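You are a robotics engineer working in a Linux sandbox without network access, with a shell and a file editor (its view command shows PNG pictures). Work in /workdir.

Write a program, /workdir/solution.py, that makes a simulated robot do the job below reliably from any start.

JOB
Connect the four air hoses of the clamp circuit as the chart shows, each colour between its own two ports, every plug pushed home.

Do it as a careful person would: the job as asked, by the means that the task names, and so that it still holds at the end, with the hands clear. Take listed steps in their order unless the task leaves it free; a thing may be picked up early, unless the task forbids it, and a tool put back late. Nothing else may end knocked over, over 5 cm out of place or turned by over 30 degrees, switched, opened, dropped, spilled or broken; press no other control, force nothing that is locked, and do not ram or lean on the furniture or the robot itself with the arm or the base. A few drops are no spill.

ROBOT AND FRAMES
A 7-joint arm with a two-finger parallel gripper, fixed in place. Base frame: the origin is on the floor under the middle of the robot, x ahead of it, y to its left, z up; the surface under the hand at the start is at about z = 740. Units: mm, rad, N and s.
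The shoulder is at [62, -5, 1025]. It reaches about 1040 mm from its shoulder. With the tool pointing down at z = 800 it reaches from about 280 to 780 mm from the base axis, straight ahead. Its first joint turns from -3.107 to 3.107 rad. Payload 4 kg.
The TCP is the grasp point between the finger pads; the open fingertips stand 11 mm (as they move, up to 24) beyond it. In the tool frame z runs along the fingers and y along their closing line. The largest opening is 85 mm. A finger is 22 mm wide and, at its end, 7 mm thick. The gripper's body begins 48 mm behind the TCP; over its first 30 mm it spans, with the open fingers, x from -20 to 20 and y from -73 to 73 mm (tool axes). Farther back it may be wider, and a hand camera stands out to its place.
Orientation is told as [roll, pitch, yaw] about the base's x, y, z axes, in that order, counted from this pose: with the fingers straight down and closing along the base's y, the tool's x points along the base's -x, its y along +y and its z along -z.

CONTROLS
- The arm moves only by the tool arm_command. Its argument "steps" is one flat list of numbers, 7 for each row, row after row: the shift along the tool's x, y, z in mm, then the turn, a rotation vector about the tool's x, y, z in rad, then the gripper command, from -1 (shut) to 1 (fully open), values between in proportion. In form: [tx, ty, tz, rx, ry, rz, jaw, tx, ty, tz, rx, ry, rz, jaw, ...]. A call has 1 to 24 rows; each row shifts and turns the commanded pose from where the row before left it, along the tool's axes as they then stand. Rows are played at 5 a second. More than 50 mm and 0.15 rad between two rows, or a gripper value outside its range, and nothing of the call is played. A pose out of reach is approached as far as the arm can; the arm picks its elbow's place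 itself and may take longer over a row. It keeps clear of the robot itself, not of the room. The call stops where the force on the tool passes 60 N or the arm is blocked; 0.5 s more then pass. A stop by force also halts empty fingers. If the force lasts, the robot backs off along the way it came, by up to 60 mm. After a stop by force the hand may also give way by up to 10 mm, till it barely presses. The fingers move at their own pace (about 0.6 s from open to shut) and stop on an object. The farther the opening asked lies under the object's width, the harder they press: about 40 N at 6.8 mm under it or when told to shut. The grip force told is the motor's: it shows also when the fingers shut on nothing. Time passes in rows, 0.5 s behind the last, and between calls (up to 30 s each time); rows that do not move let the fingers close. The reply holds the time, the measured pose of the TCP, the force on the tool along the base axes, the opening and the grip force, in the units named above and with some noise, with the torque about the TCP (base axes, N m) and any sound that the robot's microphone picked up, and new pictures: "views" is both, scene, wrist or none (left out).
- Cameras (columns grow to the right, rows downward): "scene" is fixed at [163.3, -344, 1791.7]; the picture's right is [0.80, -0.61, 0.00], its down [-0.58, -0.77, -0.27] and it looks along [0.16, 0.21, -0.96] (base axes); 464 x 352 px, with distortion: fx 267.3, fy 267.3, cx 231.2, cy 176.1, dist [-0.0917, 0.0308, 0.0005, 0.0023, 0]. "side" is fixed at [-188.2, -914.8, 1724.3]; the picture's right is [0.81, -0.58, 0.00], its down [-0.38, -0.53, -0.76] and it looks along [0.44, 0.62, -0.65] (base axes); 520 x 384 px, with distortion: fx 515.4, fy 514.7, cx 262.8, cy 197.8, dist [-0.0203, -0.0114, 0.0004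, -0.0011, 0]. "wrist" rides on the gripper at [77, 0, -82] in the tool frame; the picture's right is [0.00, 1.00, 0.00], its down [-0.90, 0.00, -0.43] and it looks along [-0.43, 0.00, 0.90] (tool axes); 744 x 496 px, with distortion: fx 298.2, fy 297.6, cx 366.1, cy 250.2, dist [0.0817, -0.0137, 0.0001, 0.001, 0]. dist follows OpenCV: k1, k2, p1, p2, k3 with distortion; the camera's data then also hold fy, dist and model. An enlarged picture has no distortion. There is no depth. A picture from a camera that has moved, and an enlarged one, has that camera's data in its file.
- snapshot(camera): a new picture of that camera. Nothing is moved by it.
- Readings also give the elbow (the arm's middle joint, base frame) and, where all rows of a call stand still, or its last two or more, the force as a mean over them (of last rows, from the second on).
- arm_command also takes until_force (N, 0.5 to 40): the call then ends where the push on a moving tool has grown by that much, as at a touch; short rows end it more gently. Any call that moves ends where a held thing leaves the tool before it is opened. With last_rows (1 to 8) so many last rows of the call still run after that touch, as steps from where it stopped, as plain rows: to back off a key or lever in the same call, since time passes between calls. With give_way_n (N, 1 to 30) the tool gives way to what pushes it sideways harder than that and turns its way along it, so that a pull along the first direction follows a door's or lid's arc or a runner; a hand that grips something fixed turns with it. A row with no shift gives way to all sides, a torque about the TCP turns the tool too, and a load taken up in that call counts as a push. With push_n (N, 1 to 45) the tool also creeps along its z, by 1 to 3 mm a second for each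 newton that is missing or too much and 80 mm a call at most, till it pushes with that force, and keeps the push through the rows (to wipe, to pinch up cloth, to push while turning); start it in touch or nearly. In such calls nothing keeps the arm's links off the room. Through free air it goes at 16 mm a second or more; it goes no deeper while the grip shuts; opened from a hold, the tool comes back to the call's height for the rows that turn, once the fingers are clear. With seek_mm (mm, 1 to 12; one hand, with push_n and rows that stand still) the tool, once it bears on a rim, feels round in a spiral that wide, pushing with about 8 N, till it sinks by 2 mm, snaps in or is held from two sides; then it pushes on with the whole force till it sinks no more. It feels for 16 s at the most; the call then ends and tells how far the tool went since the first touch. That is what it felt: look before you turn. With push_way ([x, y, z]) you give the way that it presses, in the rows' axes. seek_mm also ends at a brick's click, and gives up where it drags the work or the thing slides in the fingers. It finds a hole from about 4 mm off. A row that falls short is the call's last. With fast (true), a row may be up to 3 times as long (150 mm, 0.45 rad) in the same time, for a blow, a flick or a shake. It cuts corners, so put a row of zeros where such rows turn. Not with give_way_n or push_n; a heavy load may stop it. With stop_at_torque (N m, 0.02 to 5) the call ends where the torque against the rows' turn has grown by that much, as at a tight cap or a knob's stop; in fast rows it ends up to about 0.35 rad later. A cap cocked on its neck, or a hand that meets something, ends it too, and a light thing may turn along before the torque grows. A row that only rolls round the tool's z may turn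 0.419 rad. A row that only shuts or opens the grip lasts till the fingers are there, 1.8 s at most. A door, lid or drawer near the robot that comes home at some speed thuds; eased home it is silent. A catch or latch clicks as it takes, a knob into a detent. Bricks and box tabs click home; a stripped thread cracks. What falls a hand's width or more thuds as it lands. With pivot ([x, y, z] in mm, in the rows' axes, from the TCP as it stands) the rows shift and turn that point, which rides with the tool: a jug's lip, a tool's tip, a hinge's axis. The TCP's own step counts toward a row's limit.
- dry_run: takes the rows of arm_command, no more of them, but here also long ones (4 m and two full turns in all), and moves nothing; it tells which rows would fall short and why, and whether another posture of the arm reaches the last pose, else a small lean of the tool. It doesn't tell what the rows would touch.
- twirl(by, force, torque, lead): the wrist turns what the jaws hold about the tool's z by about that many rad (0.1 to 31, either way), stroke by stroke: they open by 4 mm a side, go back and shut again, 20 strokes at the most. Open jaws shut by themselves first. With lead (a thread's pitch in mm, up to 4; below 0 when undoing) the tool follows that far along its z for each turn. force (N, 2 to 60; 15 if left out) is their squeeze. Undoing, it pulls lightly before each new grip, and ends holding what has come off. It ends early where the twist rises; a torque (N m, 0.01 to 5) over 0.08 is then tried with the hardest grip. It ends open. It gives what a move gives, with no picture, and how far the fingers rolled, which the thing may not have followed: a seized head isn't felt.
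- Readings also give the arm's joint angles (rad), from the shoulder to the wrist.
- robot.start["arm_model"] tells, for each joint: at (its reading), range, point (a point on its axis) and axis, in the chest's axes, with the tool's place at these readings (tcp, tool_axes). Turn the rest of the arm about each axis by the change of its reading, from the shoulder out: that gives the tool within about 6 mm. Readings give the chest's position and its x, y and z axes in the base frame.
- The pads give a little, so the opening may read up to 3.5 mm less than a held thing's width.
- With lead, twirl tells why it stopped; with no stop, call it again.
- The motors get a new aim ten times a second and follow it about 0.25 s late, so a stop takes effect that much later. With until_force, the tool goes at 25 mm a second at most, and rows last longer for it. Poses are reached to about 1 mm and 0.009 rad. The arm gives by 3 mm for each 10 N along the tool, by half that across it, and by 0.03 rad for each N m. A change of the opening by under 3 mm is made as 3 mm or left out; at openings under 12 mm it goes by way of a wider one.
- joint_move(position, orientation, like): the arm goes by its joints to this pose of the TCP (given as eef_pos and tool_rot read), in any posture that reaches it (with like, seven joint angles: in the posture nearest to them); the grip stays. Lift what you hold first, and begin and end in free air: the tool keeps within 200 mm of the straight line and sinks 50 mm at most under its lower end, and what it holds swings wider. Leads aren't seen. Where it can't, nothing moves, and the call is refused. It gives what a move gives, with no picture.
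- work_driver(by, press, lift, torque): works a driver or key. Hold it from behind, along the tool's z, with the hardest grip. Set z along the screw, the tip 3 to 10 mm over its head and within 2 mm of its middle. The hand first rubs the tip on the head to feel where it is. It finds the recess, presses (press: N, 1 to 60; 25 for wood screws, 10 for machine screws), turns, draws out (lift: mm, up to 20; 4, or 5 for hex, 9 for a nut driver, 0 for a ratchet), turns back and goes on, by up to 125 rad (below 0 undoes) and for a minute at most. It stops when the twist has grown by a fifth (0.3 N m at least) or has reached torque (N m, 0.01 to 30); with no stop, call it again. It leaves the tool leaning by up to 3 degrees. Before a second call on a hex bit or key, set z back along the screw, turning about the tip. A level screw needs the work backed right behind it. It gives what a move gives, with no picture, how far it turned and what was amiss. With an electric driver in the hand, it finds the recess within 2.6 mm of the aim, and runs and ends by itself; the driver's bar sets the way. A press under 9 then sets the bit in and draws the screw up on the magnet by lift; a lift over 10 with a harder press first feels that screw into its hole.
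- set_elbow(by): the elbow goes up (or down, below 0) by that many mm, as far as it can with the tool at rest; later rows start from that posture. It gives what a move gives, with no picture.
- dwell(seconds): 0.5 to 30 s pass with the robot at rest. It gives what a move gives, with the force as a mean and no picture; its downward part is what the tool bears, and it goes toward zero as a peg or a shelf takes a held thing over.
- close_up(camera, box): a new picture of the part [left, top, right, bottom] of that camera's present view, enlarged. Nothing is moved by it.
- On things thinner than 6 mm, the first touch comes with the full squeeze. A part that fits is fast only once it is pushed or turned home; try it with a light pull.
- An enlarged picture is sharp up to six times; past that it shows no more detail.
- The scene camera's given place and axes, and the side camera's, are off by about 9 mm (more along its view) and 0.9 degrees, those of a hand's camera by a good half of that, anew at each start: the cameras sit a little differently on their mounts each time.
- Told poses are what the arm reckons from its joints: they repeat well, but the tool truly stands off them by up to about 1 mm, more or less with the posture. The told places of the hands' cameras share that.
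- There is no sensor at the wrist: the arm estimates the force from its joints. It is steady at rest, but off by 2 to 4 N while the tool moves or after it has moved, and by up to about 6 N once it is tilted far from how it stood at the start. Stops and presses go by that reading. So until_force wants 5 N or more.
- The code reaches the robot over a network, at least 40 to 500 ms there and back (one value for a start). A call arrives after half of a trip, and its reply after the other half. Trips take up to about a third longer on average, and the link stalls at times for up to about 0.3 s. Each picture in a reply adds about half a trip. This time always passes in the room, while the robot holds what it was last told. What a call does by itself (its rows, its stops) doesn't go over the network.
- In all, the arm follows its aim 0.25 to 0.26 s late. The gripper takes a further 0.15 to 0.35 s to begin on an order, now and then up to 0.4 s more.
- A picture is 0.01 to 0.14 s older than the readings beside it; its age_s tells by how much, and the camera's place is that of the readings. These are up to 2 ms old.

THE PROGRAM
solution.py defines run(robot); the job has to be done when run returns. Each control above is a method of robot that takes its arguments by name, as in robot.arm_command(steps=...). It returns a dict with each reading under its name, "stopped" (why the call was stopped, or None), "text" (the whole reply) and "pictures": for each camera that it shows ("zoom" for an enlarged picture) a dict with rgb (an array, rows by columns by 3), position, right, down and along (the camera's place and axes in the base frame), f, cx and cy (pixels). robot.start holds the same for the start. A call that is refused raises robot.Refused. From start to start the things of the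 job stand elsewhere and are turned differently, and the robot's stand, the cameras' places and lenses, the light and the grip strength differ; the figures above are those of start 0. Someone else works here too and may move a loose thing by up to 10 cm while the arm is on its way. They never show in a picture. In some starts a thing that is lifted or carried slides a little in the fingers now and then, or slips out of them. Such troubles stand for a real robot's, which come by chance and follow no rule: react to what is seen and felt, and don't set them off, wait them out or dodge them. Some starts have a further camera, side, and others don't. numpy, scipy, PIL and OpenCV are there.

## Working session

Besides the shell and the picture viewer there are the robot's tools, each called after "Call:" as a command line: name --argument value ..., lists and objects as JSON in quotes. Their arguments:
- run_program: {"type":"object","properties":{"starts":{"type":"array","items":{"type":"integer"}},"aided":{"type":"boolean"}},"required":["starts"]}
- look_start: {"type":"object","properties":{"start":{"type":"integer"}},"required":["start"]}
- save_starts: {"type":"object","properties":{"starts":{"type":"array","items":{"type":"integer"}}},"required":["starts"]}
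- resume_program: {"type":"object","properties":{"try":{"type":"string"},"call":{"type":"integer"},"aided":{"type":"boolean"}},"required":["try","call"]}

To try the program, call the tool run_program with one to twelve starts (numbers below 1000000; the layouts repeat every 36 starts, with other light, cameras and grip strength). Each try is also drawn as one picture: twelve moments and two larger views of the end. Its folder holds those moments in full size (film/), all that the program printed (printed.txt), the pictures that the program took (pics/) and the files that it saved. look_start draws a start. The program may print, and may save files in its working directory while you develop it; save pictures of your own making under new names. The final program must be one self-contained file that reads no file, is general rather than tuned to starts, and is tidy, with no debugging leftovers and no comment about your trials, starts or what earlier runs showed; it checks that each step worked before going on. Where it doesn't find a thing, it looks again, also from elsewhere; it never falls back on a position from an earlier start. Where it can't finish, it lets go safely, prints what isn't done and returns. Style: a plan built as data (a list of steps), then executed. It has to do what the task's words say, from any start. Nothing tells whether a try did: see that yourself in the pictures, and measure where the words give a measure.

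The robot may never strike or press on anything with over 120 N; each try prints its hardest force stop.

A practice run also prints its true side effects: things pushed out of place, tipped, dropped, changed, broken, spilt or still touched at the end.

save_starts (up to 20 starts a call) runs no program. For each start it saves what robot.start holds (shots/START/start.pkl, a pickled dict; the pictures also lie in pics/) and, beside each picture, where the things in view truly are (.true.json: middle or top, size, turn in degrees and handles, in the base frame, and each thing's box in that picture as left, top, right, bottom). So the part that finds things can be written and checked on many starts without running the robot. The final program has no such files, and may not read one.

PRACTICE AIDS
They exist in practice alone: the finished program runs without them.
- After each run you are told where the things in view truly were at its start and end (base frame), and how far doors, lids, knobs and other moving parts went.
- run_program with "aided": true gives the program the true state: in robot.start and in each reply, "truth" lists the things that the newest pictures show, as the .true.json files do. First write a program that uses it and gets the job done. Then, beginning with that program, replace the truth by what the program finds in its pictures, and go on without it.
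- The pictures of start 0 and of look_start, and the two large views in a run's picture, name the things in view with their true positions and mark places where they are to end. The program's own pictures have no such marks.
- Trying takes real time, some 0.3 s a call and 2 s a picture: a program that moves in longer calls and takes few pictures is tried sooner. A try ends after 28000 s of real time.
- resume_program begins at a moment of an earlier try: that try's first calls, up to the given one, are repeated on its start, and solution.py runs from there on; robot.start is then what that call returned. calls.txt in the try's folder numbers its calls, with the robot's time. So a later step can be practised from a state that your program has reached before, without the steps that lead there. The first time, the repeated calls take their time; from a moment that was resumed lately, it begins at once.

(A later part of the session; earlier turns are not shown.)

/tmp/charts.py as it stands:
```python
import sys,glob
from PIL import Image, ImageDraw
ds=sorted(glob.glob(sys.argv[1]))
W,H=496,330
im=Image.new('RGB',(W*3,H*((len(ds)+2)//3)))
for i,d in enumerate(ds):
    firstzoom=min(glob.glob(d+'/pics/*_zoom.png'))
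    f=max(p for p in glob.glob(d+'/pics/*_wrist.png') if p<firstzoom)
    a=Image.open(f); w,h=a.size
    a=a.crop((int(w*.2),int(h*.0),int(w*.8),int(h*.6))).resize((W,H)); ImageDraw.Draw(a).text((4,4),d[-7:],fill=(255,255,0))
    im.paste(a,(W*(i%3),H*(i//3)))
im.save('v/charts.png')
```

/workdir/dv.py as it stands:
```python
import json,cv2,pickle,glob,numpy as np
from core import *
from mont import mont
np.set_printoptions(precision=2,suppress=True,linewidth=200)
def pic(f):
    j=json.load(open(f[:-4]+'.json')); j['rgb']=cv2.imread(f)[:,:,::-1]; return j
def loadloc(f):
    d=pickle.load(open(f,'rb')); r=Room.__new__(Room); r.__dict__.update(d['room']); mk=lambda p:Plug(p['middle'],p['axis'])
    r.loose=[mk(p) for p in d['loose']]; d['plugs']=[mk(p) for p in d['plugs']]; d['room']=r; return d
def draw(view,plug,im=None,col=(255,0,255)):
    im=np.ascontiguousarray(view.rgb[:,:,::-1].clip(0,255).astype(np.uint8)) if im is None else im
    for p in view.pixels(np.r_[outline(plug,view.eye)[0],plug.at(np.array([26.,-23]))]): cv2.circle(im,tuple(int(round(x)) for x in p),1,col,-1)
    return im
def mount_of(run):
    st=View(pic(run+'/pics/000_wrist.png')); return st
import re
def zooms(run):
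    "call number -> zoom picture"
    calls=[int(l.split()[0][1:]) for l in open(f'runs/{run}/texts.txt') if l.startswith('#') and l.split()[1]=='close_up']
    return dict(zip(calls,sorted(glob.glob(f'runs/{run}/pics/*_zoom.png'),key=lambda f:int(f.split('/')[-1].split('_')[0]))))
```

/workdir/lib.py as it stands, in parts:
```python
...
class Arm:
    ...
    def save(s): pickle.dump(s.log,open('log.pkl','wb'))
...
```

View /workdir/v/charts.png

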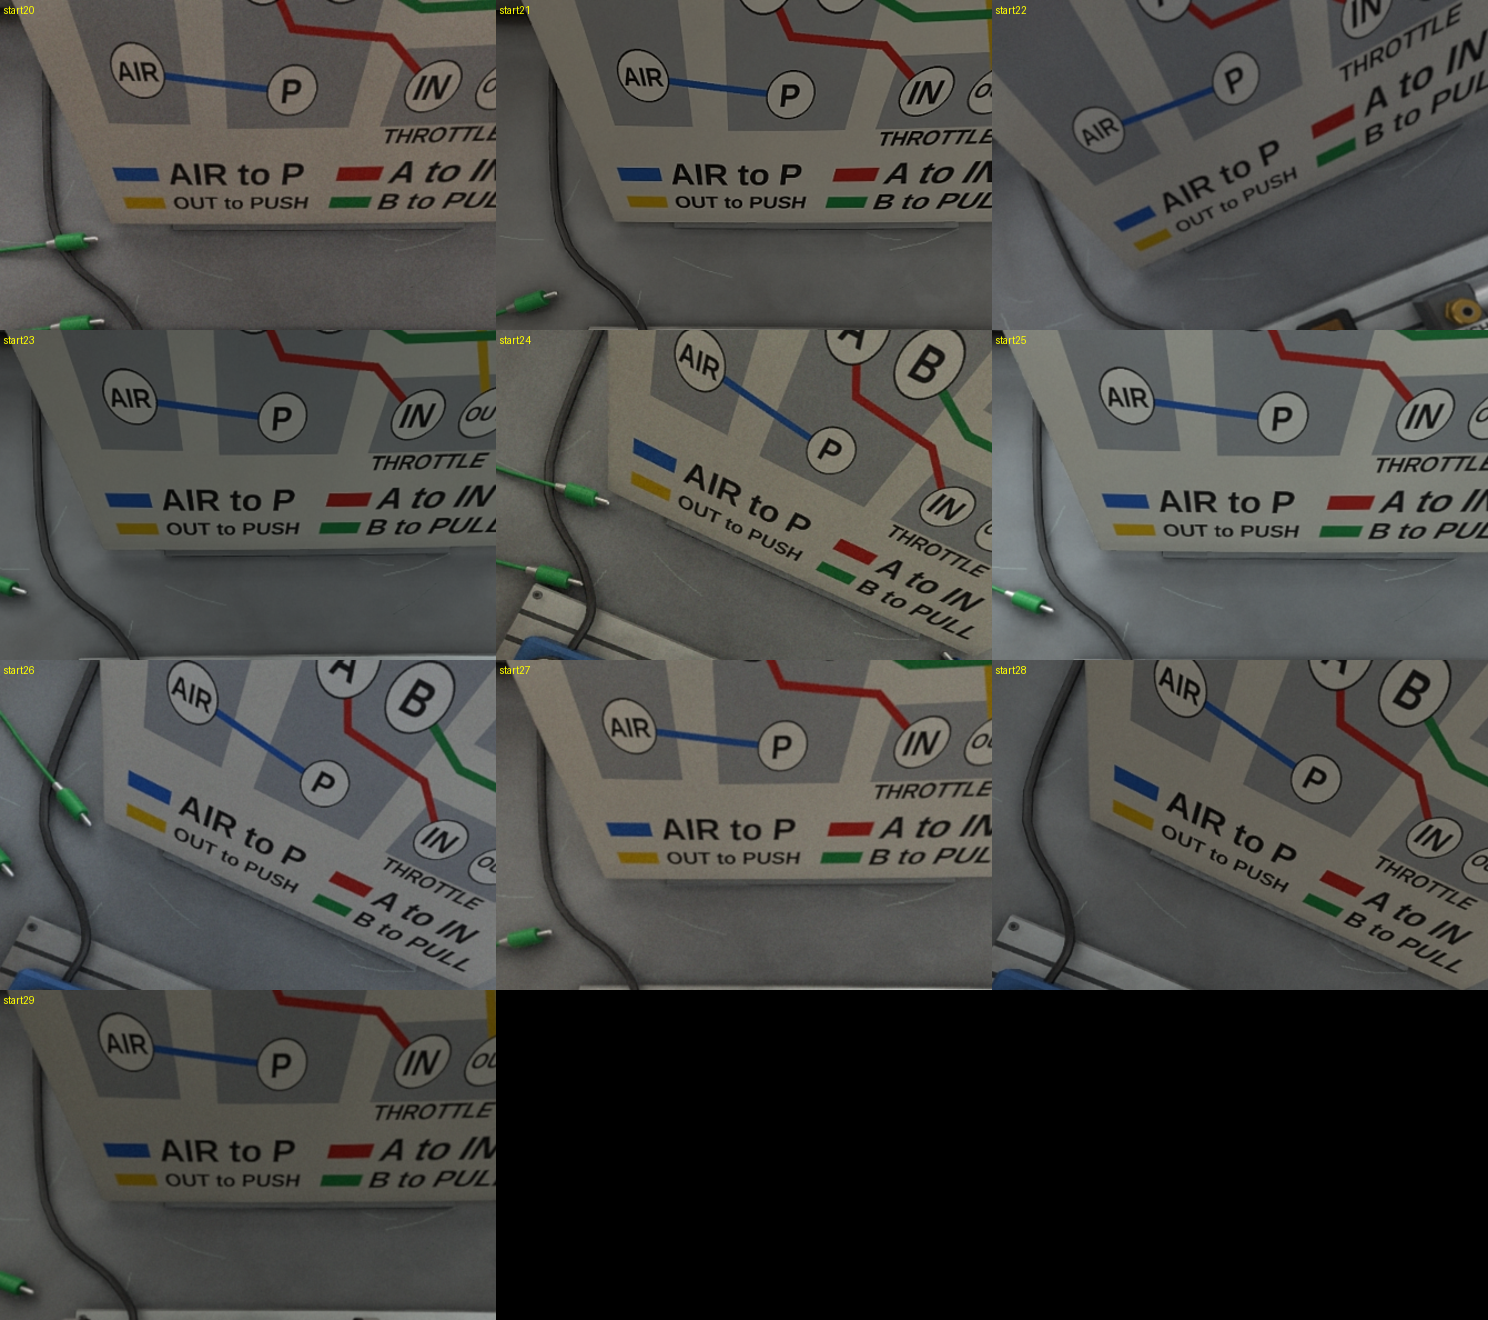

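Call:
run_program --starts '[30,31,32,33,34,35]' --aided false

```text
start 30: the program ran to its end; ended at 1254 s after 487 calls; force stops 0; side effects: none; picture: runs/055_start30/film.png
truly, at the start (base frame, mm): blue air hose middle [694.0, -501.0, 743.0]; blue hose plug middle [631.0, -416.0, 747.0], turned 109.0 degrees; blue hose plug middle [713.0, -396.0, 747.0], turned 100.0 degrees; red air hose middle [458.0, 311.0, 743.0]; red hose plug middle [396.0, 224.0, 747.0], turned 85.0 degrees; red hose plug middle [478.0, 206.0, 747.0], turned 78.0 degrees; yellow air hose middle [481.0, -476.0, 743.0]; yellow hose plug middle [459.0, -372.0, 747.0], turned 79.0 degrees; yellow hose plug middle [542.0, -389.0, 747.0], turned 67.0 degrees; green air hose middle [676.0, 246.0, 743.0]; green hose plug middle [589.0, 186.0, 747.0], turned 48.0 degrees; green hose plug middle [660.0, 141.0, 747.0], turned 77.0 degrees
truly, at the end (base frame, mm): blue air hose middle [507.0, -9.0, 823.0]; blue hose plug middle [500.0, 70.0, 810.0], turned -13.0 degrees; blue hose plug middle [488.0, -49.0, 810.0], turned 30.0 degrees; red air hose middle [539.0, -84.0, 821.0]; red hose plug middle [488.0, -160.0, 810.0], turned -180.0 degrees; red hose plug middle [552.0, -24.0, 810.0], turned 59.0 degrees; yellow air hose middle [531.0, -160.0, 823.0]; yellow hose plug middle [488.0, -215.0, 810.0], turned -75.0 degrees; yellow hose plug middle [572.0, -150.0, 810.0], turned 13.0 degrees; green air hose middle [567.0, -146.0, 825.0]; green hose plug middle [572.0, -245.0, 810.0], turned -179.0 degrees; green hose plug middle [552.0, -76.0, 810.0], turned 105.0 degrees
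green hose: it is not between the fingers as it should be
All four hoses are connected.

start 31: the program ran to its end; ended at 1309 s after 555 calls; force stops 0; side effects: none; picture: runs/055_start31/film.png
truly, at the start (base frame, mm): blue air hose middle [613.0, -543.0, 743.0]; blue hose plug middle [536.0, -468.0, 747.0], turned 118.0 degrees; blue hose plug middle [614.0, -436.0, 747.0], turned 109.0 degrees; red air hose middle [327.0, 150.0, 743.0]; red hose plug middle [259.0, 68.0, 747.0], turned 80.0 degrees; red hose plug middle [339.0, 44.0, 747.0], turned 74.0 degrees; yellow air hose middle [459.0, -628.0, 743.0]; yellow hose plug middle [438.0, -523.0, 747.0], turned 79.0 degrees; yellow hose plug middle [520.0, -540.0, 747.0], turned 67.0 degrees; green air hose middle [525.0, 212.0, 743.0]; green hose plug middle [463.0, 125.0, 747.0], turned 68.0 degrees; green hose plug middle [545.0, 107.0, 747.0], turned 98.0 degrees
truly, at the end (base frame, mm): blue air hose middle [396.0, -95.0, 825.0]; blue hose plug middle [400.0, -30.0, 810.0], turned 150.0 degrees; blue hose plug middle [388.0, -150.0, 810.0], turned 106.0 degrees; red air hose middle [442.0, -199.0, 843.0]; red hose plug middle [452.0, -124.0, 810.0], turned -120.0 degrees; red hose plug middle [388.0, -260.0, 810.0], turned -180.0 degrees; yellow air hose middle [407.0, -281.0, 847.0]; yellow hose plug middle [388.0, -315.0, 810.0], turned -103.0 degrees; yellow hose plug middle [472.0, -250.0, 811.0], turned -166.0 degrees; green air hose middle [476.0, -259.0, 822.0]; green hose plug middle [472.0, -345.0, 810.0], turned 150.0 degrees; green hose plug middle [452.0, -176.0, 810.0], turned 119.0 degrees
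All four hoses are connected.

start 32: the program ran to its end; ended at 1479 s after 687 calls; force stops 0; side effects: none; picture: runs/055_start32/film.png
truly, at the start (base frame, mm): blue air hose middle [675.0, -459.0, 743.0]; blue hose plug middle [598.0, -385.0, 747.0], turned 118.0 degrees; blue hose plug middle [676.0, -353.0, 747.0], turned 109.0 degrees; red air hose middle [315.0, 289.0, 743.0]; red hose plug middle [314.0, 182.0, 747.0], turned 120.0 degrees; red hose plug middle [391.0, 214.0, 747.0], turned 113.0 degrees; yellow air hose middle [311.0, -477.0, 743.0]; yellow hose plug middle [243.0, -395.0, 747.0], turned 107.0 degrees; yellow hose plug middle [324.0, -371.0, 747.0], turned 95.0 degrees; green air hose middle [457.0, 334.0, 743.0]; green hose plug middle [436.0, 230.0, 747.0], turned 92.0 degrees; green hose plug middle [518.0, 247.0, 747.0], turned 121.0 degrees
truly, at the end (base frame, mm): blue air hose middle [414.0, 34.0, 825.0]; blue hose plug middle [388.0, -50.0, 810.0], turned -119.0 degrees; blue hose plug middle [400.0, 70.0, 810.0], turned 91.0 degrees; red air hose middle [427.0, -104.0, 825.0]; red hose plug middle [452.0, -24.0, 810.0], turned 63.0 degrees; red hose plug middle [388.0, -160.0, 810.0], turned 44.0 degrees; yellow air hose middle [428.0, -178.0, 821.0]; yellow hose plug middle [388.0, -215.0, 810.0], turned 17.0 degrees; yellow hose plug middle [472.0, -150.0, 810.0], turned -29.0 degrees; green air hose middle [464.0, -147.0, 824.0]; green hose plug middle [472.0, -245.0, 810.0], turned -179.0 degrees; green hose plug middle [452.0, -76.0, 810.0], turned 77.0 degrees
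red hose: the stem did not find the bore
All four hoses are connected.

start 33: the program ran to its end; ended at 1170 s after 448 calls; force stops 0; side effects: none; picture: runs/055_start33/film.png
truly, at the start (base frame, mm): blue air hose middle [434.0, -508.0, 743.0]; blue hose plug middle [406.0, -406.0, 747.0], turned 84.0 degrees; blue hose plug middle [489.0, -417.0, 747.0], turned 84.0 degrees; red air hose middle [369.0, 255.0, 743.0]; red hose plug middle [370.0, 149.0, 747.0], turned 121.0 degrees; red hose plug middle [447.0, 182.0, 747.0], turned 114.0 degrees; yellow air hose middle [389.0, -501.0, 744.0]; yellow hose plug middle [360.0, -398.0, 747.0], turned 9.0 degrees; yellow hose plug middle [444.0, -409.0, 747.0], turned 14.0 degrees; green air hose middle [567.0, 276.0, 743.0]; green hose plug middle [548.0, 171.0, 747.0], turned 93.0 degrees; green hose plug middle [630.0, 190.0, 747.0], turned 123.0 degrees
truly, at the end (base frame, mm): blue air hose middle [410.0, 11.0, 836.0]; blue hose plug middle [450.0, 70.0, 810.0], turned 60.0 degrees; blue hose plug middle [438.0, -50.0, 810.0], turned 104.0 degrees; red air hose middle [503.0, -112.0, 834.0]; red hose plug middle [438.0, -160.0, 810.0], turned 119.0 degrees; red hose plug middle [502.0, -24.0, 810.0], turned 104.0 degrees; yellow air hose middle [474.0, -157.0, 828.0]; yellow hose plug middle [438.0, -215.0, 810.0], turned -89.0 degrees; yellow hose plug middle [522.0, -150.0, 810.0], turned 12.0 degrees; green air hose middle [517.0, -144.0, 825.0]; green hose plug middle [522.0, -245.0, 810.0], turned -164.0 degrees; green hose plug middle [502.0, -77.0, 811.0], turned 104.0 degrees
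red hose: it is not between the fingers as it should be
All four hoses are connected.

start 34: the program ran to its end; ended at 1059 s after 430 calls; force stops 0; side effects: none; picture: runs/055_start34/film.png
truly, at the start (base frame, mm): blue air hose middle [600.0, -385.0, 743.0]; blue hose plug middle [527.0, -307.0, 747.0], turned 116.0 degrees; blue hose plug middle [606.0, -278.0, 747.0], turned 107.0 degrees; red air hose middle [310.0, 224.0, 743.0]; red hose plug middle [300.0, 118.0, 747.0], turned 114.0 degrees; red hose plug middle [380.0, 143.0, 747.0], turned 108.0 degrees; yellow air hose middle [348.0, -456.0, 743.0]; yellow hose plug middle [291.0, -366.0, 747.0], turned 100.0 degrees; yellow hose plug middle [374.0, -353.0, 747.0], turned 88.0 degrees; green air hose middle [492.0, 319.0, 743.0]; green hose plug middle [446.0, 224.0, 747.0], turned 78.0 degrees; green hose plug middle [530.0, 220.0, 747.0], turned 107.0 degrees
truly, at the end (base frame, mm): blue air hose middle [414.0, 90.0, 859.0]; blue hose plug middle [450.0, 120.0, 810.0], turned 111.0 degrees; blue hose plug middle [438.0, 0.0, 810.0], turned 60.0 degrees; red air hose middle [473.0, -73.0, 870.0]; red hose plug middle [438.0, -110.0, 810.0], turned 75.0 degrees; red hose plug middle [502.0, 26.0, 810.0], turned 104.0 degrees; yellow air hose middle [474.0, -140.0, 869.0]; yellow hose plug middle [438.0, -165.0, 810.0], turned -89.0 degrees; yellow hose plug middle [522.0, -100.0, 810.0], turned 12.0 degrees; green air hose middle [518.0, -95.0, 825.0]; green hose plug middle [522.0, -195.0, 810.0], turned -179.0 degrees; green hose plug middle [502.0, -26.0, 810.0], turned 105.0 degrees
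All four hoses are connected.

start 35: the program ran to its end; ended at 1275 s after 492 calls; force stops 0; side effects: none; picture: runs/055_start35/film.png
truly, at the start (base frame, mm): blue air hose middle [606.0, -526.0, 743.0]; blue hose plug middle [586.0, -422.0, 747.0], turned 83.0 degrees; blue hose plug middle [668.0, -439.0, 747.0], turned 75.0 degrees; red air hose middle [426.0, 204.0, 743.0]; red hose plug middle [369.0, 114.0, 747.0], turned 88.0 degrees; red hose plug middle [453.0, 101.0, 747.0], turned 82.0 degrees; yellow air hose middle [391.0, -553.0, 743.0]; yellow hose plug middle [347.0, -456.0, 747.0], turned 93.0 degrees; yellow hose plug middle [431.0, -455.0, 747.0], turned 67.0 degrees; green air hose middle [609.0, 171.0, 743.0]; green hose plug middle [519.0, 115.0, 747.0], turned 46.0 degrees; green hose plug middle [588.0, 67.0, 747.0], turned 75.0 degrees
truly, at the end (base frame, mm): blue air hose middle [483.0, -67.0, 865.0]; blue hose plug middle [438.0, -150.0, 810.0], turned -47.0 degrees; blue hose plug middle [450.0, -30.0, 810.0], turned 105.0 degrees; red air hose middle [461.0, -194.0, 831.0]; red hose plug middle [502.0, -124.0, 810.0], turned -120.0 degrees; red hose plug middle [438.0, -260.0, 810.0], turned -180.0 degrees; yellow air hose middle [465.0, -252.0, 835.0]; yellow hose plug middle [438.0, -315.0, 810.0], turned -89.0 degrees; yellow hose plug middle [522.0, -250.0, 810.0], turned 15.0 degrees; green air hose middle [511.0, -248.0, 831.0]; green hose plug middle [522.0, -345.0, 810.0], turned -179.0 degrees; green hose plug middle [502.0, -176.0, 810.0], turned 91.0 degrees
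All four hoses are connected.
```

```bash
cd /workdir && python3 - <<'EOF'
s=open('/tmp/chk.py').read()
i=s.index('E={'); j=s.index('for s,e')
s=s[:i]+'''E={30:[500,70,488,-49,488,-160,552,-24,488,-215,572,-150,572,-245,552,-76],
31:[400,-30,388,-150,452,-124,388,-260,388,-315,472,-250,472,-345,452,-176],
32:[388,-50,400,70,452,-24,388,-160,388,-215,472,-150,472,-245,452,-76],
33:[450,70,438,-50,438,-160,502,-24,438,-215,522,-150,522,-245,502,-77],
34:[450,120,438,0,438,-110,502,26,438,-165,522,-100,522,-195,502,-26],
35:[438,-150,450,-30,502,-124,438,-260,438,-315,522,-250,522,-345,502,-176]}
'''+s[j:]
exec(s)
EOF
python3 /tmp/charts.py 'runs/055_start*'; sed -n '1,6p' runs/055_start32/calls.txt | cut -c1-250; cat zs.py; for s in 054_start29 055_start30 055_start32 055_start33; do echo $s; grep -ci "thud" runs/$s/calls.txt; ls runs/$s/pics/*zoom.png | sed 's/.*\///; s/_zoom.png//' | tr '\n' ' '; echo; done
```

```text
30 [ 0.9 -0. ]
31 [0. 0.]
32 [0. 0.]
33 [ 0.9 -0. ]
34 [0. 0.]
35 [0. 0.]
1 7.8 s joint_move
2 8.0 s snapshot
3 10.4 s arm_command
4 10.5 s snapshot
5 13.6 s arm_command
6 16.5 s arm_command
from dv import *
import sys
fs=sorted(glob.glob(f'runs/{sys.argv[1]}/pics/*_zoom.png'),key=lambda f:int(f.split('/')[-1].split('_')[0]))
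ks=[int(l.split()[0][1:]) for l in open(f'runs/{sys.argv[1]}/texts.txt') if l.startswith('#') and l.split()[1]=='close_up']
z=dict(zip(ks[::-1],fs[::-1])); ks=[k for k in ks if int(sys.argv[2])<=k<=int(sys.argv[3])]; print(ks)
mont([cv2.resize(cv2.imread(z[k]),(744,496)) for k in ks],3,'v/m.png',float(sys.argv[4]) if len(sys.argv)>4 else 0.7)
054_start29
0
027 030 034 041 058 060 073 083 085 088 094 105 108 120 129 132 134 136 140 144 150 168 171 175 198 200 202 208 222 224 234 244 246 248 253 263 265 276 283 285 287 290 293 296 301 318 320 323 327 337 339 341 347 360 362 377 385 387 390 394 404 406 420 428 430 432 436 438 440 444 462 464 466 472 485 487 497 505 507 509 513 523 525 535 546 555 557 559 562 564 566 568 570 572 574 576 578 581 583 586 
055_start30
0
029 032 034 039 057 059 073 083 086 088 093 104 107 121 130 134 137 139 142 145 151 169 172 175 179 194 196 210 219 221 223 229 239 241 252 261 263 265 267 269 271 276 294 296 298 302 317 319 333 342 344 347 351 363 365 368 373 382 384 399 408 411 414 416 419 421 426 440 442 454 462 465 467 471 481 483 494 502 504 506 510 513 516 519 521 523 525 527 530 533 535 538 
055_start32
0
031 033 036 044 062 064 075 084 087 089 094 105 108 121 130 133 135 137 139 142 144 148 151 155 162 164 168 174 192 194 199 205 219 221 231 240 242 244 248 266 268 270 274 283 286 296 303 305 309 311 313 315 319 334 336 349 358 360 362 366 376 378 390 399 401 403 405 407 409 415 428 430 441 449 451 453 458 467 469 482 485 502 508 525 528 543 546 561 567 580 583 599 602 618 624 639 642 657 670 672 674 679 688 690 700 709 711 713 715 718 720 722 724 727 729 732 734 736 740 743 
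055_start33
0
029 032 037 044 061 063 076 086 088 091 096 107 109 122 132 134 136 139 141 143 149 168 171 174 179 193 195 208 216 219 221 226 236 238 251 260 263 265 267 270 273 279 293 296 308 315 318 322 326 336 338 348 358 360 362 364 366 368 374 385 387 389 394 407 409 420 427 430 432 435 444 446 458 466 468 470 473 475 477 479 482 484 486 488 490 493 495 497 
```

View /workdir/v/charts.png

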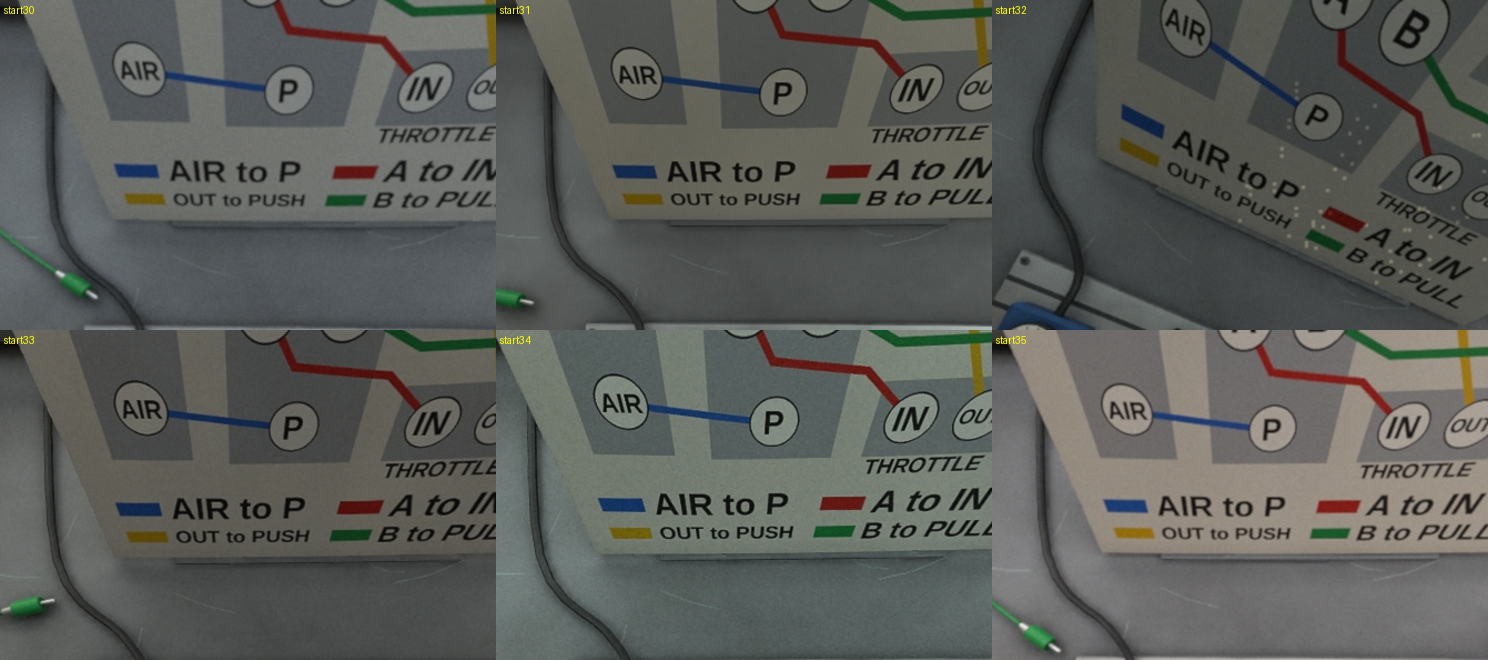

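```bash
cd /workdir && cat > /tmp/mz.py <<'EOF'
import sys
from PIL import Image, ImageDraw
d=sys.argv[1]; ks=sys.argv[2:]
W,H=496,330
im=Image.new('RGB',(W*3,H*((len(ks)+2)//3)))
for i,k in enumerate(ks):
    a=Image.open(f'runs/{d}/pics/{int(k):03d}_zoom.png').resize((W,H)); ImageDraw.Draw(a).text((4,4),k,fill=(255,255,0))
    im.paste(a,(W*(i%3),H*(i//3)))
im.save('v/m.png')
EOF
python3 /tmp/mz.py 055_start32 451 467 469 482 485 508 546 583 624 642 672 690
```

```text
(no output)
```

View /workdir/v/m.png

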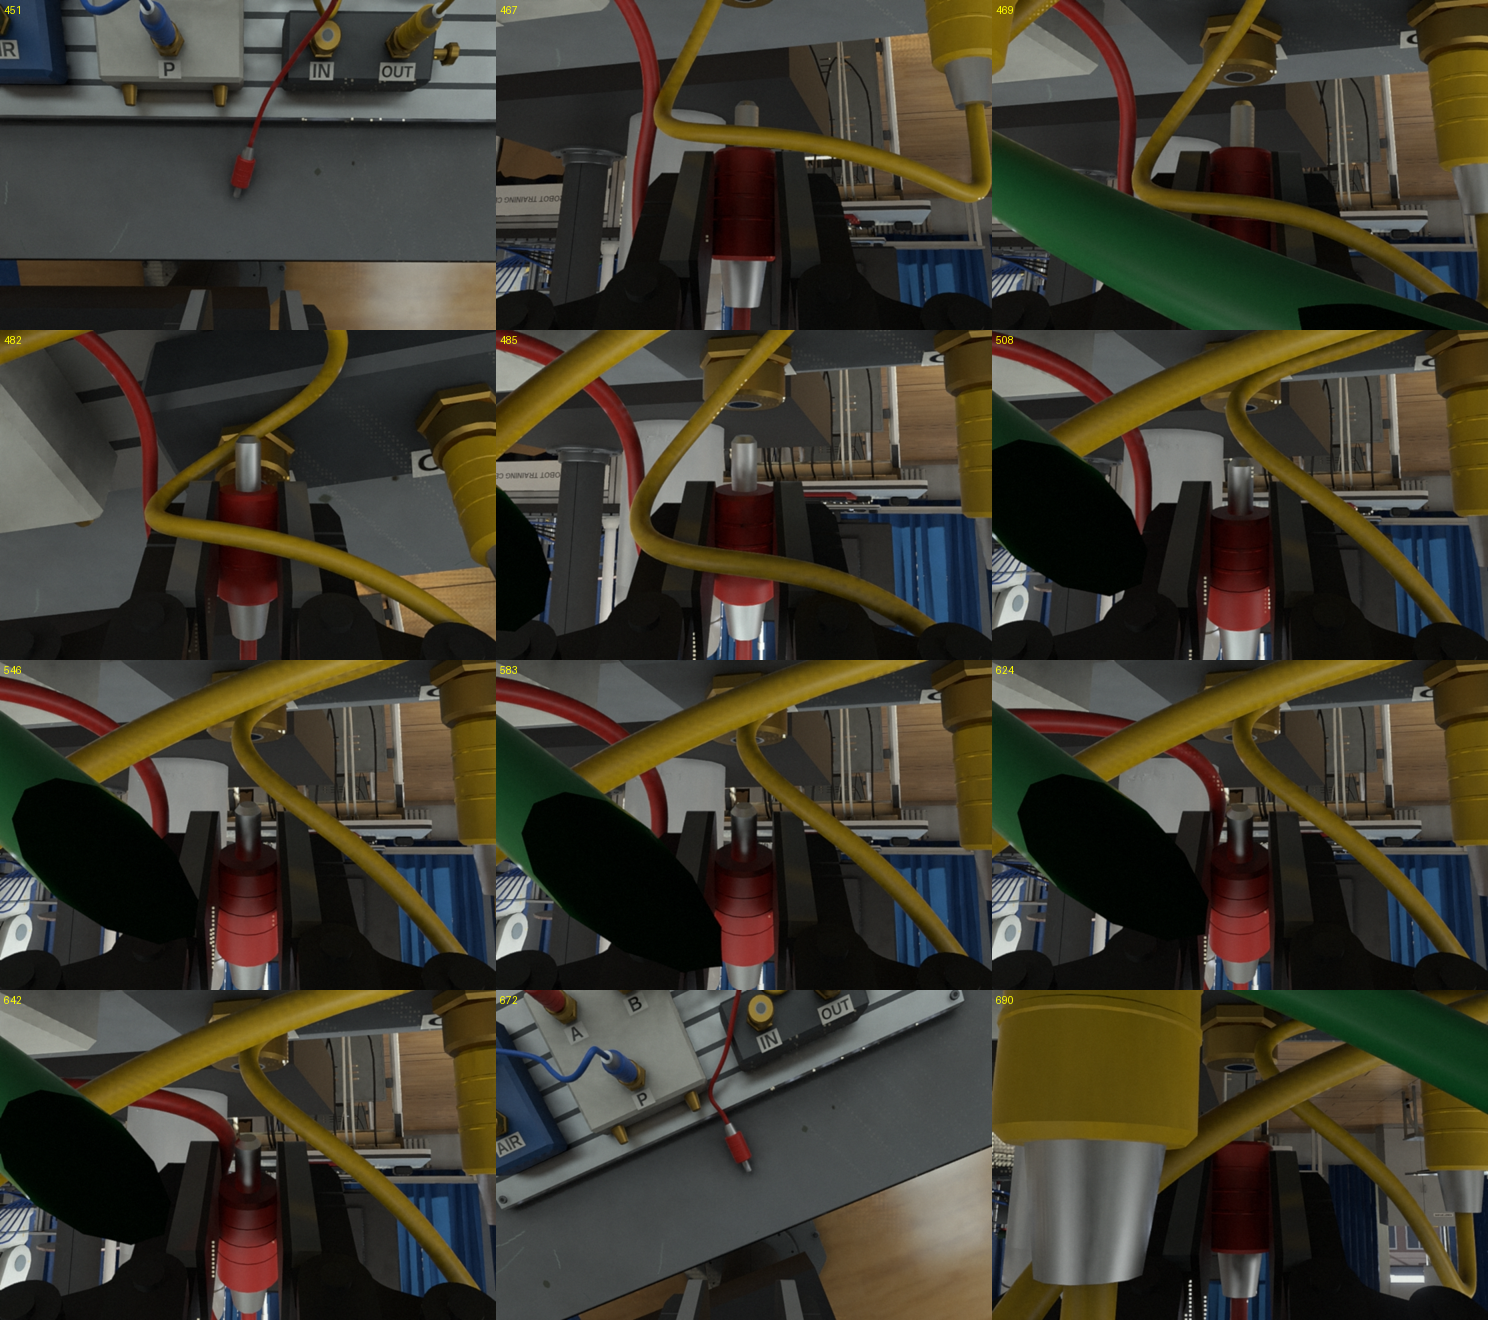

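```bash
cd /workdir && python3 /tmp/mz.py 054_start29 287 290 293 296 301 318 320 323 327 337 339 341 && cp v/m.png v/m29.png; python3 /tmp/mz.py 055_start30 271 276 294 296 298 302 342 347 351 363 365 368 && cp v/m.png v/m30.png;  python3 /tmp/mz.py 055_start33 368 374 385 387 389 394 && cp v/m.png v/m33.png; python3 - <<'EOF'
from PIL import Image
ims=[Image.open(f'/workdir/v/m{k}.png') for k in (29,30,33)]
ims=[i.resize((i.width//2,i.height//2)) for i in ims]
o=Image.new('RGB',(1500,1000)); o.paste(ims[0],(0,0)); o.paste(ims[1],(756,0)); o.paste(ims[2],(0,670)); o.save('/workdir/v/m.png')
EOF
```

```text
(no output)
```

View /workdir/v/m.png

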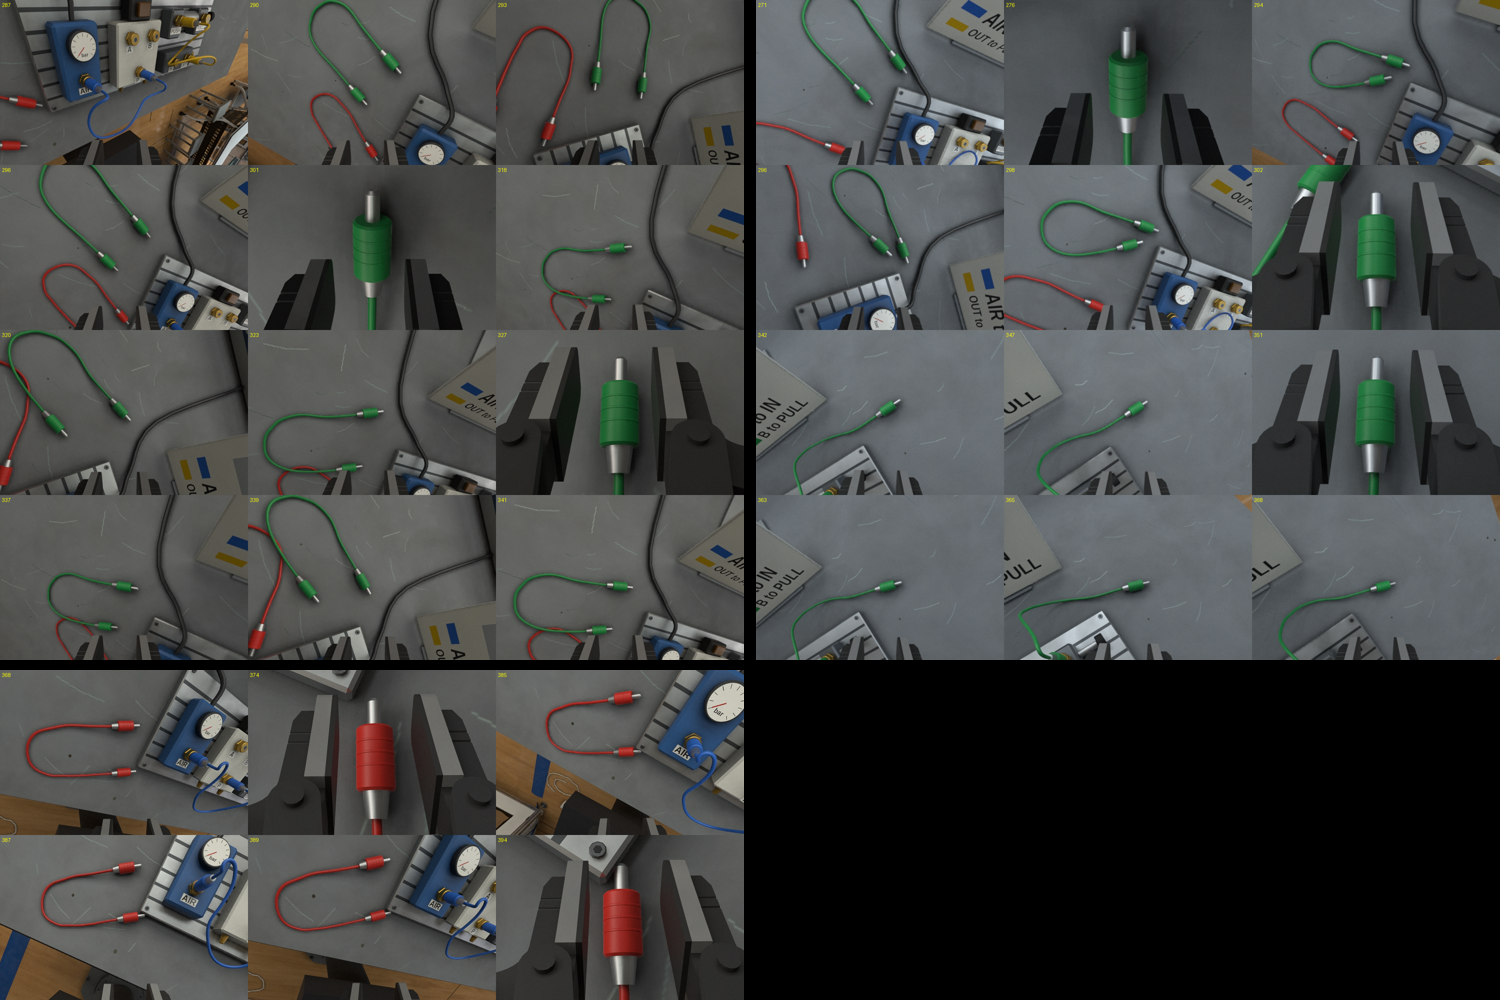

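```bash
cd /workdir && sed -n 1,60p src/a_base.py; cat src/b_board.py src/d_room.py
```

```text
"""Connect the four air hoses of the clamp circuit.

The hand camera finds the board and is calibrated on its ports. Each plug is then found in two
or more pictures, taken with a leaning hand, stood upright over its port and pushed home.
Units: mm, rad, N. Poses are 4 x 4 matrices in the base frame unless said otherwise.
"""
import collections
import contextlib
import copy
import functools
import itertools

import cv2
import numpy as np
from scipy import ndimage
from scipy.optimize import least_squares
from scipy.spatial.transform import Rotation

# ------------------------------------------------------------------ the parts
# Board frame: origin on the bench under port P, x towards the chart, y to the left, z up.
PORTS = {"AIR": (12, 120), "P": (0, 0), "A": (64, 26), "B": (64, -26),
         "IN": (0, -110), "OUT": (0, -165), "PUSH": (84, -100), "PULL": (84, -195)}
PORT_HEIGHT = 58.0
BENCH_Z = 740.0                       # first guess; measured from the ports
BENCH = ((-175, 490), (-700, 505))
SUPPLY = ((-23, 91), (87, 151), (0, 46))
BRASS_PARTS = [((x - 11, x + 11), (y - 11, y + 11), (44, PORT_HEIGHT)) for x, y in PORTS.values()] + [
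    ((-43, -24), (28, 40), (24, 37)), ((-43, -24), (-40, -28), (24, 37)),       # silencers
    ((-9, 7), (-210, -186), (24, 40))]                                          # throttle screw
BLOCKS = BRASS_PARTS + [
    SUPPLY,
    ((-46, 130), (-278, 180), (0, 13)),                                         # plate
    ((43, 86), (99, 143), (44, 58)),                                            # gauge
    ((-26, 87), (-53, 53), (0, 46)), ((86, 120), (-25, 25), (0, 50)),           # valve, its button
    ((-25, 23), (-189, -82), (0, 46)),                                          # throttle
    ((51, 103), (-211, -81), (0, 46)), ((72, 96), (-254, -210), (18, 42)),      # cylinder, its rod
    ((485, 560), (-700, 505), (0, 90))]                                         # back rail
SUPPLY_LINE = np.array([(88, 120, 26), (120, 120, 24), (141, 128, 14), (162, 149, 6), (190, 190, 5),
                        (215, 210, 5), (245, 222, 5), (300, 229, 5), (485, 238, 5)], float)
CHART_FOOT, CHART_TOP, CHART_SPAN = (240, 0), (385, 280), (-262, 162)
# The lines of the chart's legend and where the colour swatch of each is. Lines and ports are in the order of work.
LEGEND = {("OUT", "PUSH"): (253, 122, 26), ("AIR", "P"): (267, 122, 53),
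          ("PULL", "B"): (253, -72, 26), ("IN", "A"): (267, -72, 53)}

# A plug, along its axis from the middle of the coloured sleeve.
SLEEVE_RADIUS, SLEEVE_HALF, STEM_END, FERRULE_END = 7.5, 13.0, 26.0, -23.0
RIB_RADIUS, RIM_RADIUS, SHOULDER_RADIUS, FERRULE_RADIUS, NECK_RADIUS = 8.0, 7.05, 6.7, 5.0, 3.6
STEM_RADIUS, STEM_LENGTH = 3.0, STEM_END - SLEEVE_HALF
HOSE_RADIUS, HOSE_LENGTH = 2.0, 290.0
HUES = {"red": 2.5, "yellow": 44.5, "green": 135.0, "blue": 219.5}

UP = np.array([0.0, 0.0, 1.0])
TOOL_DOWN = np.diag([-1.0, 1.0, -1.0])


class Trouble(Exception):
    """A step did not work; the message says how."""


# ------------------------------------------------------------------ geometry
# ------------------------------------------------------------------ finding the board
def brass(view):
    """How brass-coloured each pixel is, from 0 to 1."""
    r, g, b = cv2.split(balanced(view.rgb))
    return ((np.minimum(r, 1.3 * g) - b) / (r + 20) / 0.45).clip(0, 1).astype(np.float32)


def ring_response(flat, grain):
    """Where a level map with this many mm a pixel shows a brass ring round a bore."""
    span = np.arange(-int(17 / grain), int(17 / grain) + 1) * grain
    x, y = np.meshgrid(span, span)
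    radius = np.hypot(x, y)

    def mean(zone):
        return cv2.filter2D(flat, -1, (zone / zone.sum()).astype(np.float32))

    ring = (radius > 4.8) & (radius < 8.0)
    weakest = np.min([mean(ring & (side > 0)) for side in (x, -x, y, -y)], axis=0)
    return weakest - mean(radius < 3.2), mean((radius > 14) & (radius < 17))


def level_grid(middle, half, grain):
    span = np.arange(-half, half + grain / 2, grain)
    x, y = np.meshgrid(span, span)
    return np.stack([x, y, 0 * x], axis=-1) + middle


def ring_places(view, z):
    """Places at height z where the picture shows something like a port."""
    grid = level_grid(np.r_[view.eye[:2], z], 520, 1.0)
    bore, around = ring_response(sample(brass(view), view.pixels(grid)), 1.0)
    score = bore - 0.5 * around
    peaks = (score == ndimage.maximum_filter(score, 15)) & (score > 0.12)
    return grid[peaks][np.argsort(-score[peaks])[:40], :2]


def match_board(places):
    """The board's pose that puts most ports on these places, and how many those are."""
    model = np.array([complex(*xy) for xy in PORTS.values()])
    seen = places[:, 0] + 1j * places[:, 1]
    best = (0, 0, None)
    for i, j in itertools.combinations(range(len(model)), 2):
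        factors = (seen[None] - seen[:, None]) / (model[j] - model[i])
        for k, m in zip(*np.nonzero(np.abs(np.abs(factors) - 1) < 0.12)):
            off = np.abs((seen[k] + factors[k, m] * (model - model[i]))[:, None] - seen)
            hit = off.min(axis=1) < 6
            found = (hit.sum(), -off.min(axis=1)[hit].sum(), (model[hit], seen[off.argmin(axis=1)[hit]]))
            best = max(best, found, key=lambda f: f[:2])
    if best[0] < 2:
        return None, 0
    return board_pose(*best[2], BENCH_Z), best[0]


def board_pose(model, seen, z):
    """The level pose that takes model points to seen ones (both complex)."""
    angle = np.angle(np.sum((seen - seen.mean()) * np.conj(model - model.mean())))
    origin = seen.mean() - np.exp(1j * angle) * model.mean()
    return pose(turn(angle * UP), [origin.real, origin.imag, z])


def bore_pixel(view, tint, port, within):
    """The pixel of the bore's middle within so many mm of this port, or None."""
    grain = 0.25
    grid = level_grid(port, within + 10, grain)
    pixels = view.pixels(grid)
    if not view.shows(view.pixels(level_grid(port, 8, 8))).all() or unit(view.eye - port)[2] < 0.3:
        return None
    flat = sample(tint, pixels)
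    score = ring_response(flat, grain)[0] * (np.linalg.norm(grid - port, axis=-1) <= within)
    if score.max() < 0.3:
        return None
    middle = grid[np.unravel_index(score.argmax(), score.shape)]
    for _ in range(3):
        radius = np.linalg.norm(grid - middle, axis=-1)
        rim, bore = np.median(flat[(radius > 5) & (radius < 7.5)]), np.median(flat[radius < 2.5])
        weight = ((0.75 * rim + 0.25 * bore - flat) / (0.5 * (rim - bore) + 1e-6)).clip(0, 1) * (radius < 6)
        if not 25 < weight.sum() * grain ** 2 < 85:
            return None
        middle = np.tensordot(weight, grid, 2) / weight.sum()
    return view.pixels(middle)


def calibrate(views, board, joints):
    """The errors of the camera's mount and of the joints, the board's pose and the ports' places.

    The views are corrected by it. Gives None if they do not agree."""
    model = np.array([(*xy, PORT_HEIGHT) for xy in PORTS.values()], float)
    tints, postures = [brass(view) for view in views], np.array([view.q for view in views])
    spread = np.repeat([33, 0.05, 0.02, 1e3, 1.0], [3, 3, 7, 4, model.size])

    def unpack(x):
        fix, placed = pose(turn(x[3:6]), x[:3]), board @ pose(turn(x[16] * UP), x[13:16])
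        for view, stray in zip(views, joints.stray(postures, x[6:13])):
            view.camera = stray @ view.told @ fix
        return fix, placed, carried(placed, model + x[17:].reshape(-1, 3))

    def misses(x, sightings):
        ports = unpack(x)[2]
        return np.concatenate([(view.pixels(ports[list(seen)]) - list(seen.values())).ravel()
                               for view, seen in sightings] + [x / spread])

    x = np.zeros(len(spread))
    for within in (20, 8, 3):
        ports, sightings = unpack(x)[2], []
        for view, tint in zip(views, tints):
            pixels = [bore_pixel(view, tint, port, within) for port in ports]
            if seen := {i: pixel for i, pixel in enumerate(pixels) if pixel is not None}:
                sightings.append((view, seen))
        if len(sightings) < 4:
            return None
        fit = least_squares(misses, x, loss="soft_l1", f_scale=0.4, x_scale="jac", args=(sightings,))
        x = fit.x
    errors = np.abs(fit.fun[:-len(x)])
    if len(errors) < 50 or np.median(errors) > 0.3:
        return None
    fix, placed, ports = unpack(x)
    return fix, x[6:13], placed, dict(zip(PORTS, ports))


# ------------------------------------------------------------------ room for the hand
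PAD_HALF = 11.0
HOLD_OPENING, GRIP_OPENING, WIDE_OPENING = 15.0, 25.0, 85.0


def fingertip(opening):
    """How far the fingertips stand beyond the TCP."""
    return 24.2 - 57.15 + np.sqrt(57.15 ** 2 - (opening / 2 - 5) ** 2)


def hand_boxes(opening):
    """The hand as boxes in the tool frame; the first four are the fingers."""
    half, tip = opening / 2, fingertip(opening)
    paired = [((-PAD_HALF, PAD_HALF), (half, half + 7.5), (tip - 36, tip)),
              ((-7, 7), (half + 7.5, half + 14), (tip - 36, tip - 6)),
              ((-15, 15), (half + 1, half + 35), (-30, tip - 36)),
              ((-19, 19), (9, 50 + 0.6 * half), (-48, -30))]
    boxes = [(x, tuple(sorted(sign * np.array(y))), z) for x, y, z in paired for sign in (1, -1)]
    return boxes + [((-20, 20), (-63 - 0.24 * half, 63 + 0.24 * half), (-78, -48)),
                    ((-20, 20), (-46, 46), (-97, -78)),
                    ((-38, 38), (-18, 18), (-270, -97)), ((-29, 29), (-29, 29), (-270, -97)),
                    ((-18, 18), (-38, 38), (-270, -97)),
                    ((-54, -30), (-18, 18), (-122, -80)),
                    ((37, 70), (-6, 6), (-128, -103)), ((63, 101), (-18, 18), (-122, -82)),
                    ((35, 79), (-46, 46), (-168, -136))]


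def skin(boxes, spacing):
    """Points all over the boxes' faces."""
    points = []
    for box in boxes:
        lines = [np.linspace(low, high, int(np.ceil((high - low) / spacing)) + 1) for low, high in box]
        grid = np.array(list(itertools.product(*lines)))
        points.append(grid[((grid == grid.min(axis=0)) | (grid == grid.max(axis=0))).any(axis=1)])
    return np.concatenate(points)


@functools.cache
def hand_skin(opening):
    boxes = hand_boxes(opening)
    return skin(boxes[:4], 6), skin(boxes[4:], 15)


def box_distance(points, box):
    low, high = np.array(box, float).T
    out = np.maximum(low - points, points - high)
    return np.linalg.norm(out.clip(0), axis=-1) + out.max(axis=-1).clip(None, 0)


def rod_distance(points, a, b):
    share = ((points - a) @ (b - a) / np.sum((b - a) ** 2)).clip(0, 1)
    return np.linalg.norm(points - a - share[..., None] * (b - a), axis=-1)


def brushing(cloud, poses, opening):
    """For each tool pose, how many of these hose points the fingers and the rest of the hand meet."""
    cloud = cloud[box_distance(cloud, list(zip(poses[:, :3, 3].min(axis=0), poses[:, :3, 3].max(axis=0)))) < 190]
    local = np.einsum("nji,nkj->nki", poses[:, :3, :3], cloud - poses[:, None, :3, 3])
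    local[..., 1] = np.abs(local[..., 1])
    fingers = ((-PAD_HALF, PAD_HALF), (8, opening / 2 + 8), (-12, fingertip(opening)))
    rest = np.min([box_distance(local, box) for box in hand_boxes(opening)[4:] if box[1][1] > 0], axis=0)
    return (box_distance(local, fingers) < 3).sum(axis=1), (rest < 2).sum(axis=1)


class Room:
    """What the hand has to keep clear of."""

    REACH = 40.0                          # distances are told up to this

    def __init__(self, board, ports, column):
        self.board, self.ports, self.column = board, ports, column
        self.bench = board[2, 3]
        self.seated = {}                  # port name -> colour
        self.loose = []                   # plugs lying about, other than the one wanted
        self.hoses = {colour: np.zeros((0, 3)) for colour in HUES}

    def cloud(self, but=None):
        """The points on all hoses but this one."""
        return np.concatenate([points for colour, points in self.hoses.items() if colour != but])

    def home(self, port):
        """A plug as it stands when it is home in this port."""
        return Plug(self.ports[port] + SLEEVE_HALF * UP, -UP)

    def stands_in(self, plug, port):
        return rod_distance(plug.middle, *self.home(port).at([-10, 15])) < 8

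    def is_open(self, points, rim=-30):
        """Whether these places are on the bench, this far from its edges, and not hidden by the chart."""
        x, y, _ = np.moveaxis(carried(inverse(self.board), points), -1, 0)
        on_chart = (x > CHART_FOOT[0]) & (y > CHART_SPAN[0] - 40) & (y < CHART_SPAN[1] + 40)
        return (box_distance(np.stack([x, y], axis=-1), BENCH) < -rim) & ~on_chart

    def settled(self, plug, radius=SLEEVE_RADIUS):
        """The plug laid flat on the bench if it was measured nearly so."""
        if plug.middle[2] - self.bench - radius > 1.2 or abs(plug.axis[2]) > 0.2:
            return plug
        return Plug(np.r_[plug.middle[:2], self.bench + radius], plug.axis * [1, 1, 0])

    def distance(self, points, bench=True):
        """From each point to the nearest solid thing."""
        local = carried(inverse(self.board), points)
        nearest = np.minimum(self.REACH, local[..., 2]) if bench else np.full(local.shape[:-1], self.REACH)
        slope = np.subtract(CHART_TOP, CHART_FOOT)
        along, out = unit(slope), unit([-slope[1], slope[0]])
        side = local[..., ::2] - CHART_FOOT
        on_chart = np.stack([side @ along, local[..., 1], side @ out], axis=-1)
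        nearest = np.minimum(nearest, box_distance(on_chart, ((0, np.hypot(*slope)), CHART_SPAN, (-60, 0))))
        nearest = np.minimum(nearest, rod_distance(points, self.column * [1, 1, 0], self.column) - 75)
        low = local[..., 2] < 100 + self.REACH
        found, inside, outside = nearest[low], local[low], points[low]
        for box in BLOCKS:
            found = np.minimum(found, box_distance(inside, box))
        for a, b in itertools.pairwise(SUPPLY_LINE):
            found = np.minimum(found, rod_distance(inside, a, b) - 5)
        for plug in self.loose + [self.home(port) for port in self.seated]:
            found = np.minimum(found, rod_distance(outside, plug.at(-17), plug.at(19)) - SLEEVE_RADIUS)
        nearest[low] = found
        return nearest

    def clearance(self, poses, opening):
        """For each tool pose, how far the fingers (bench aside) and the rest are from solid things."""
        fingers, rest = (np.einsum("nij,kj->nki", poses[:, :3, :3], points) + poses[:, None, :3, 3]
                         for points in hand_skin(opening))
        under = fingers[..., 2].min(axis=1) < self.bench - 0.5
        return np.where(under, -1, self.distance(fingers, False).min(axis=1)), self.distance(rest).min(axis=1)

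    def arm_clearance(self, places):
        """How far forearm and wrist are from solid things, from the joints' places."""
        shares = np.linspace(0, 1, 5)[:, None]
        points = np.concatenate([places[:, None, a] + shares * (places[:, None, b] - places[:, None, a])
                                 for a, b in ((3, 5), (5, 6))], axis=1)
        around = 52 * np.concatenate([np.eye(3), -np.eye(3), unit(corners([(-1, 1)] * 3))])
        return self.distance(points[:, :, None] + around).min(axis=(1, 2))
```

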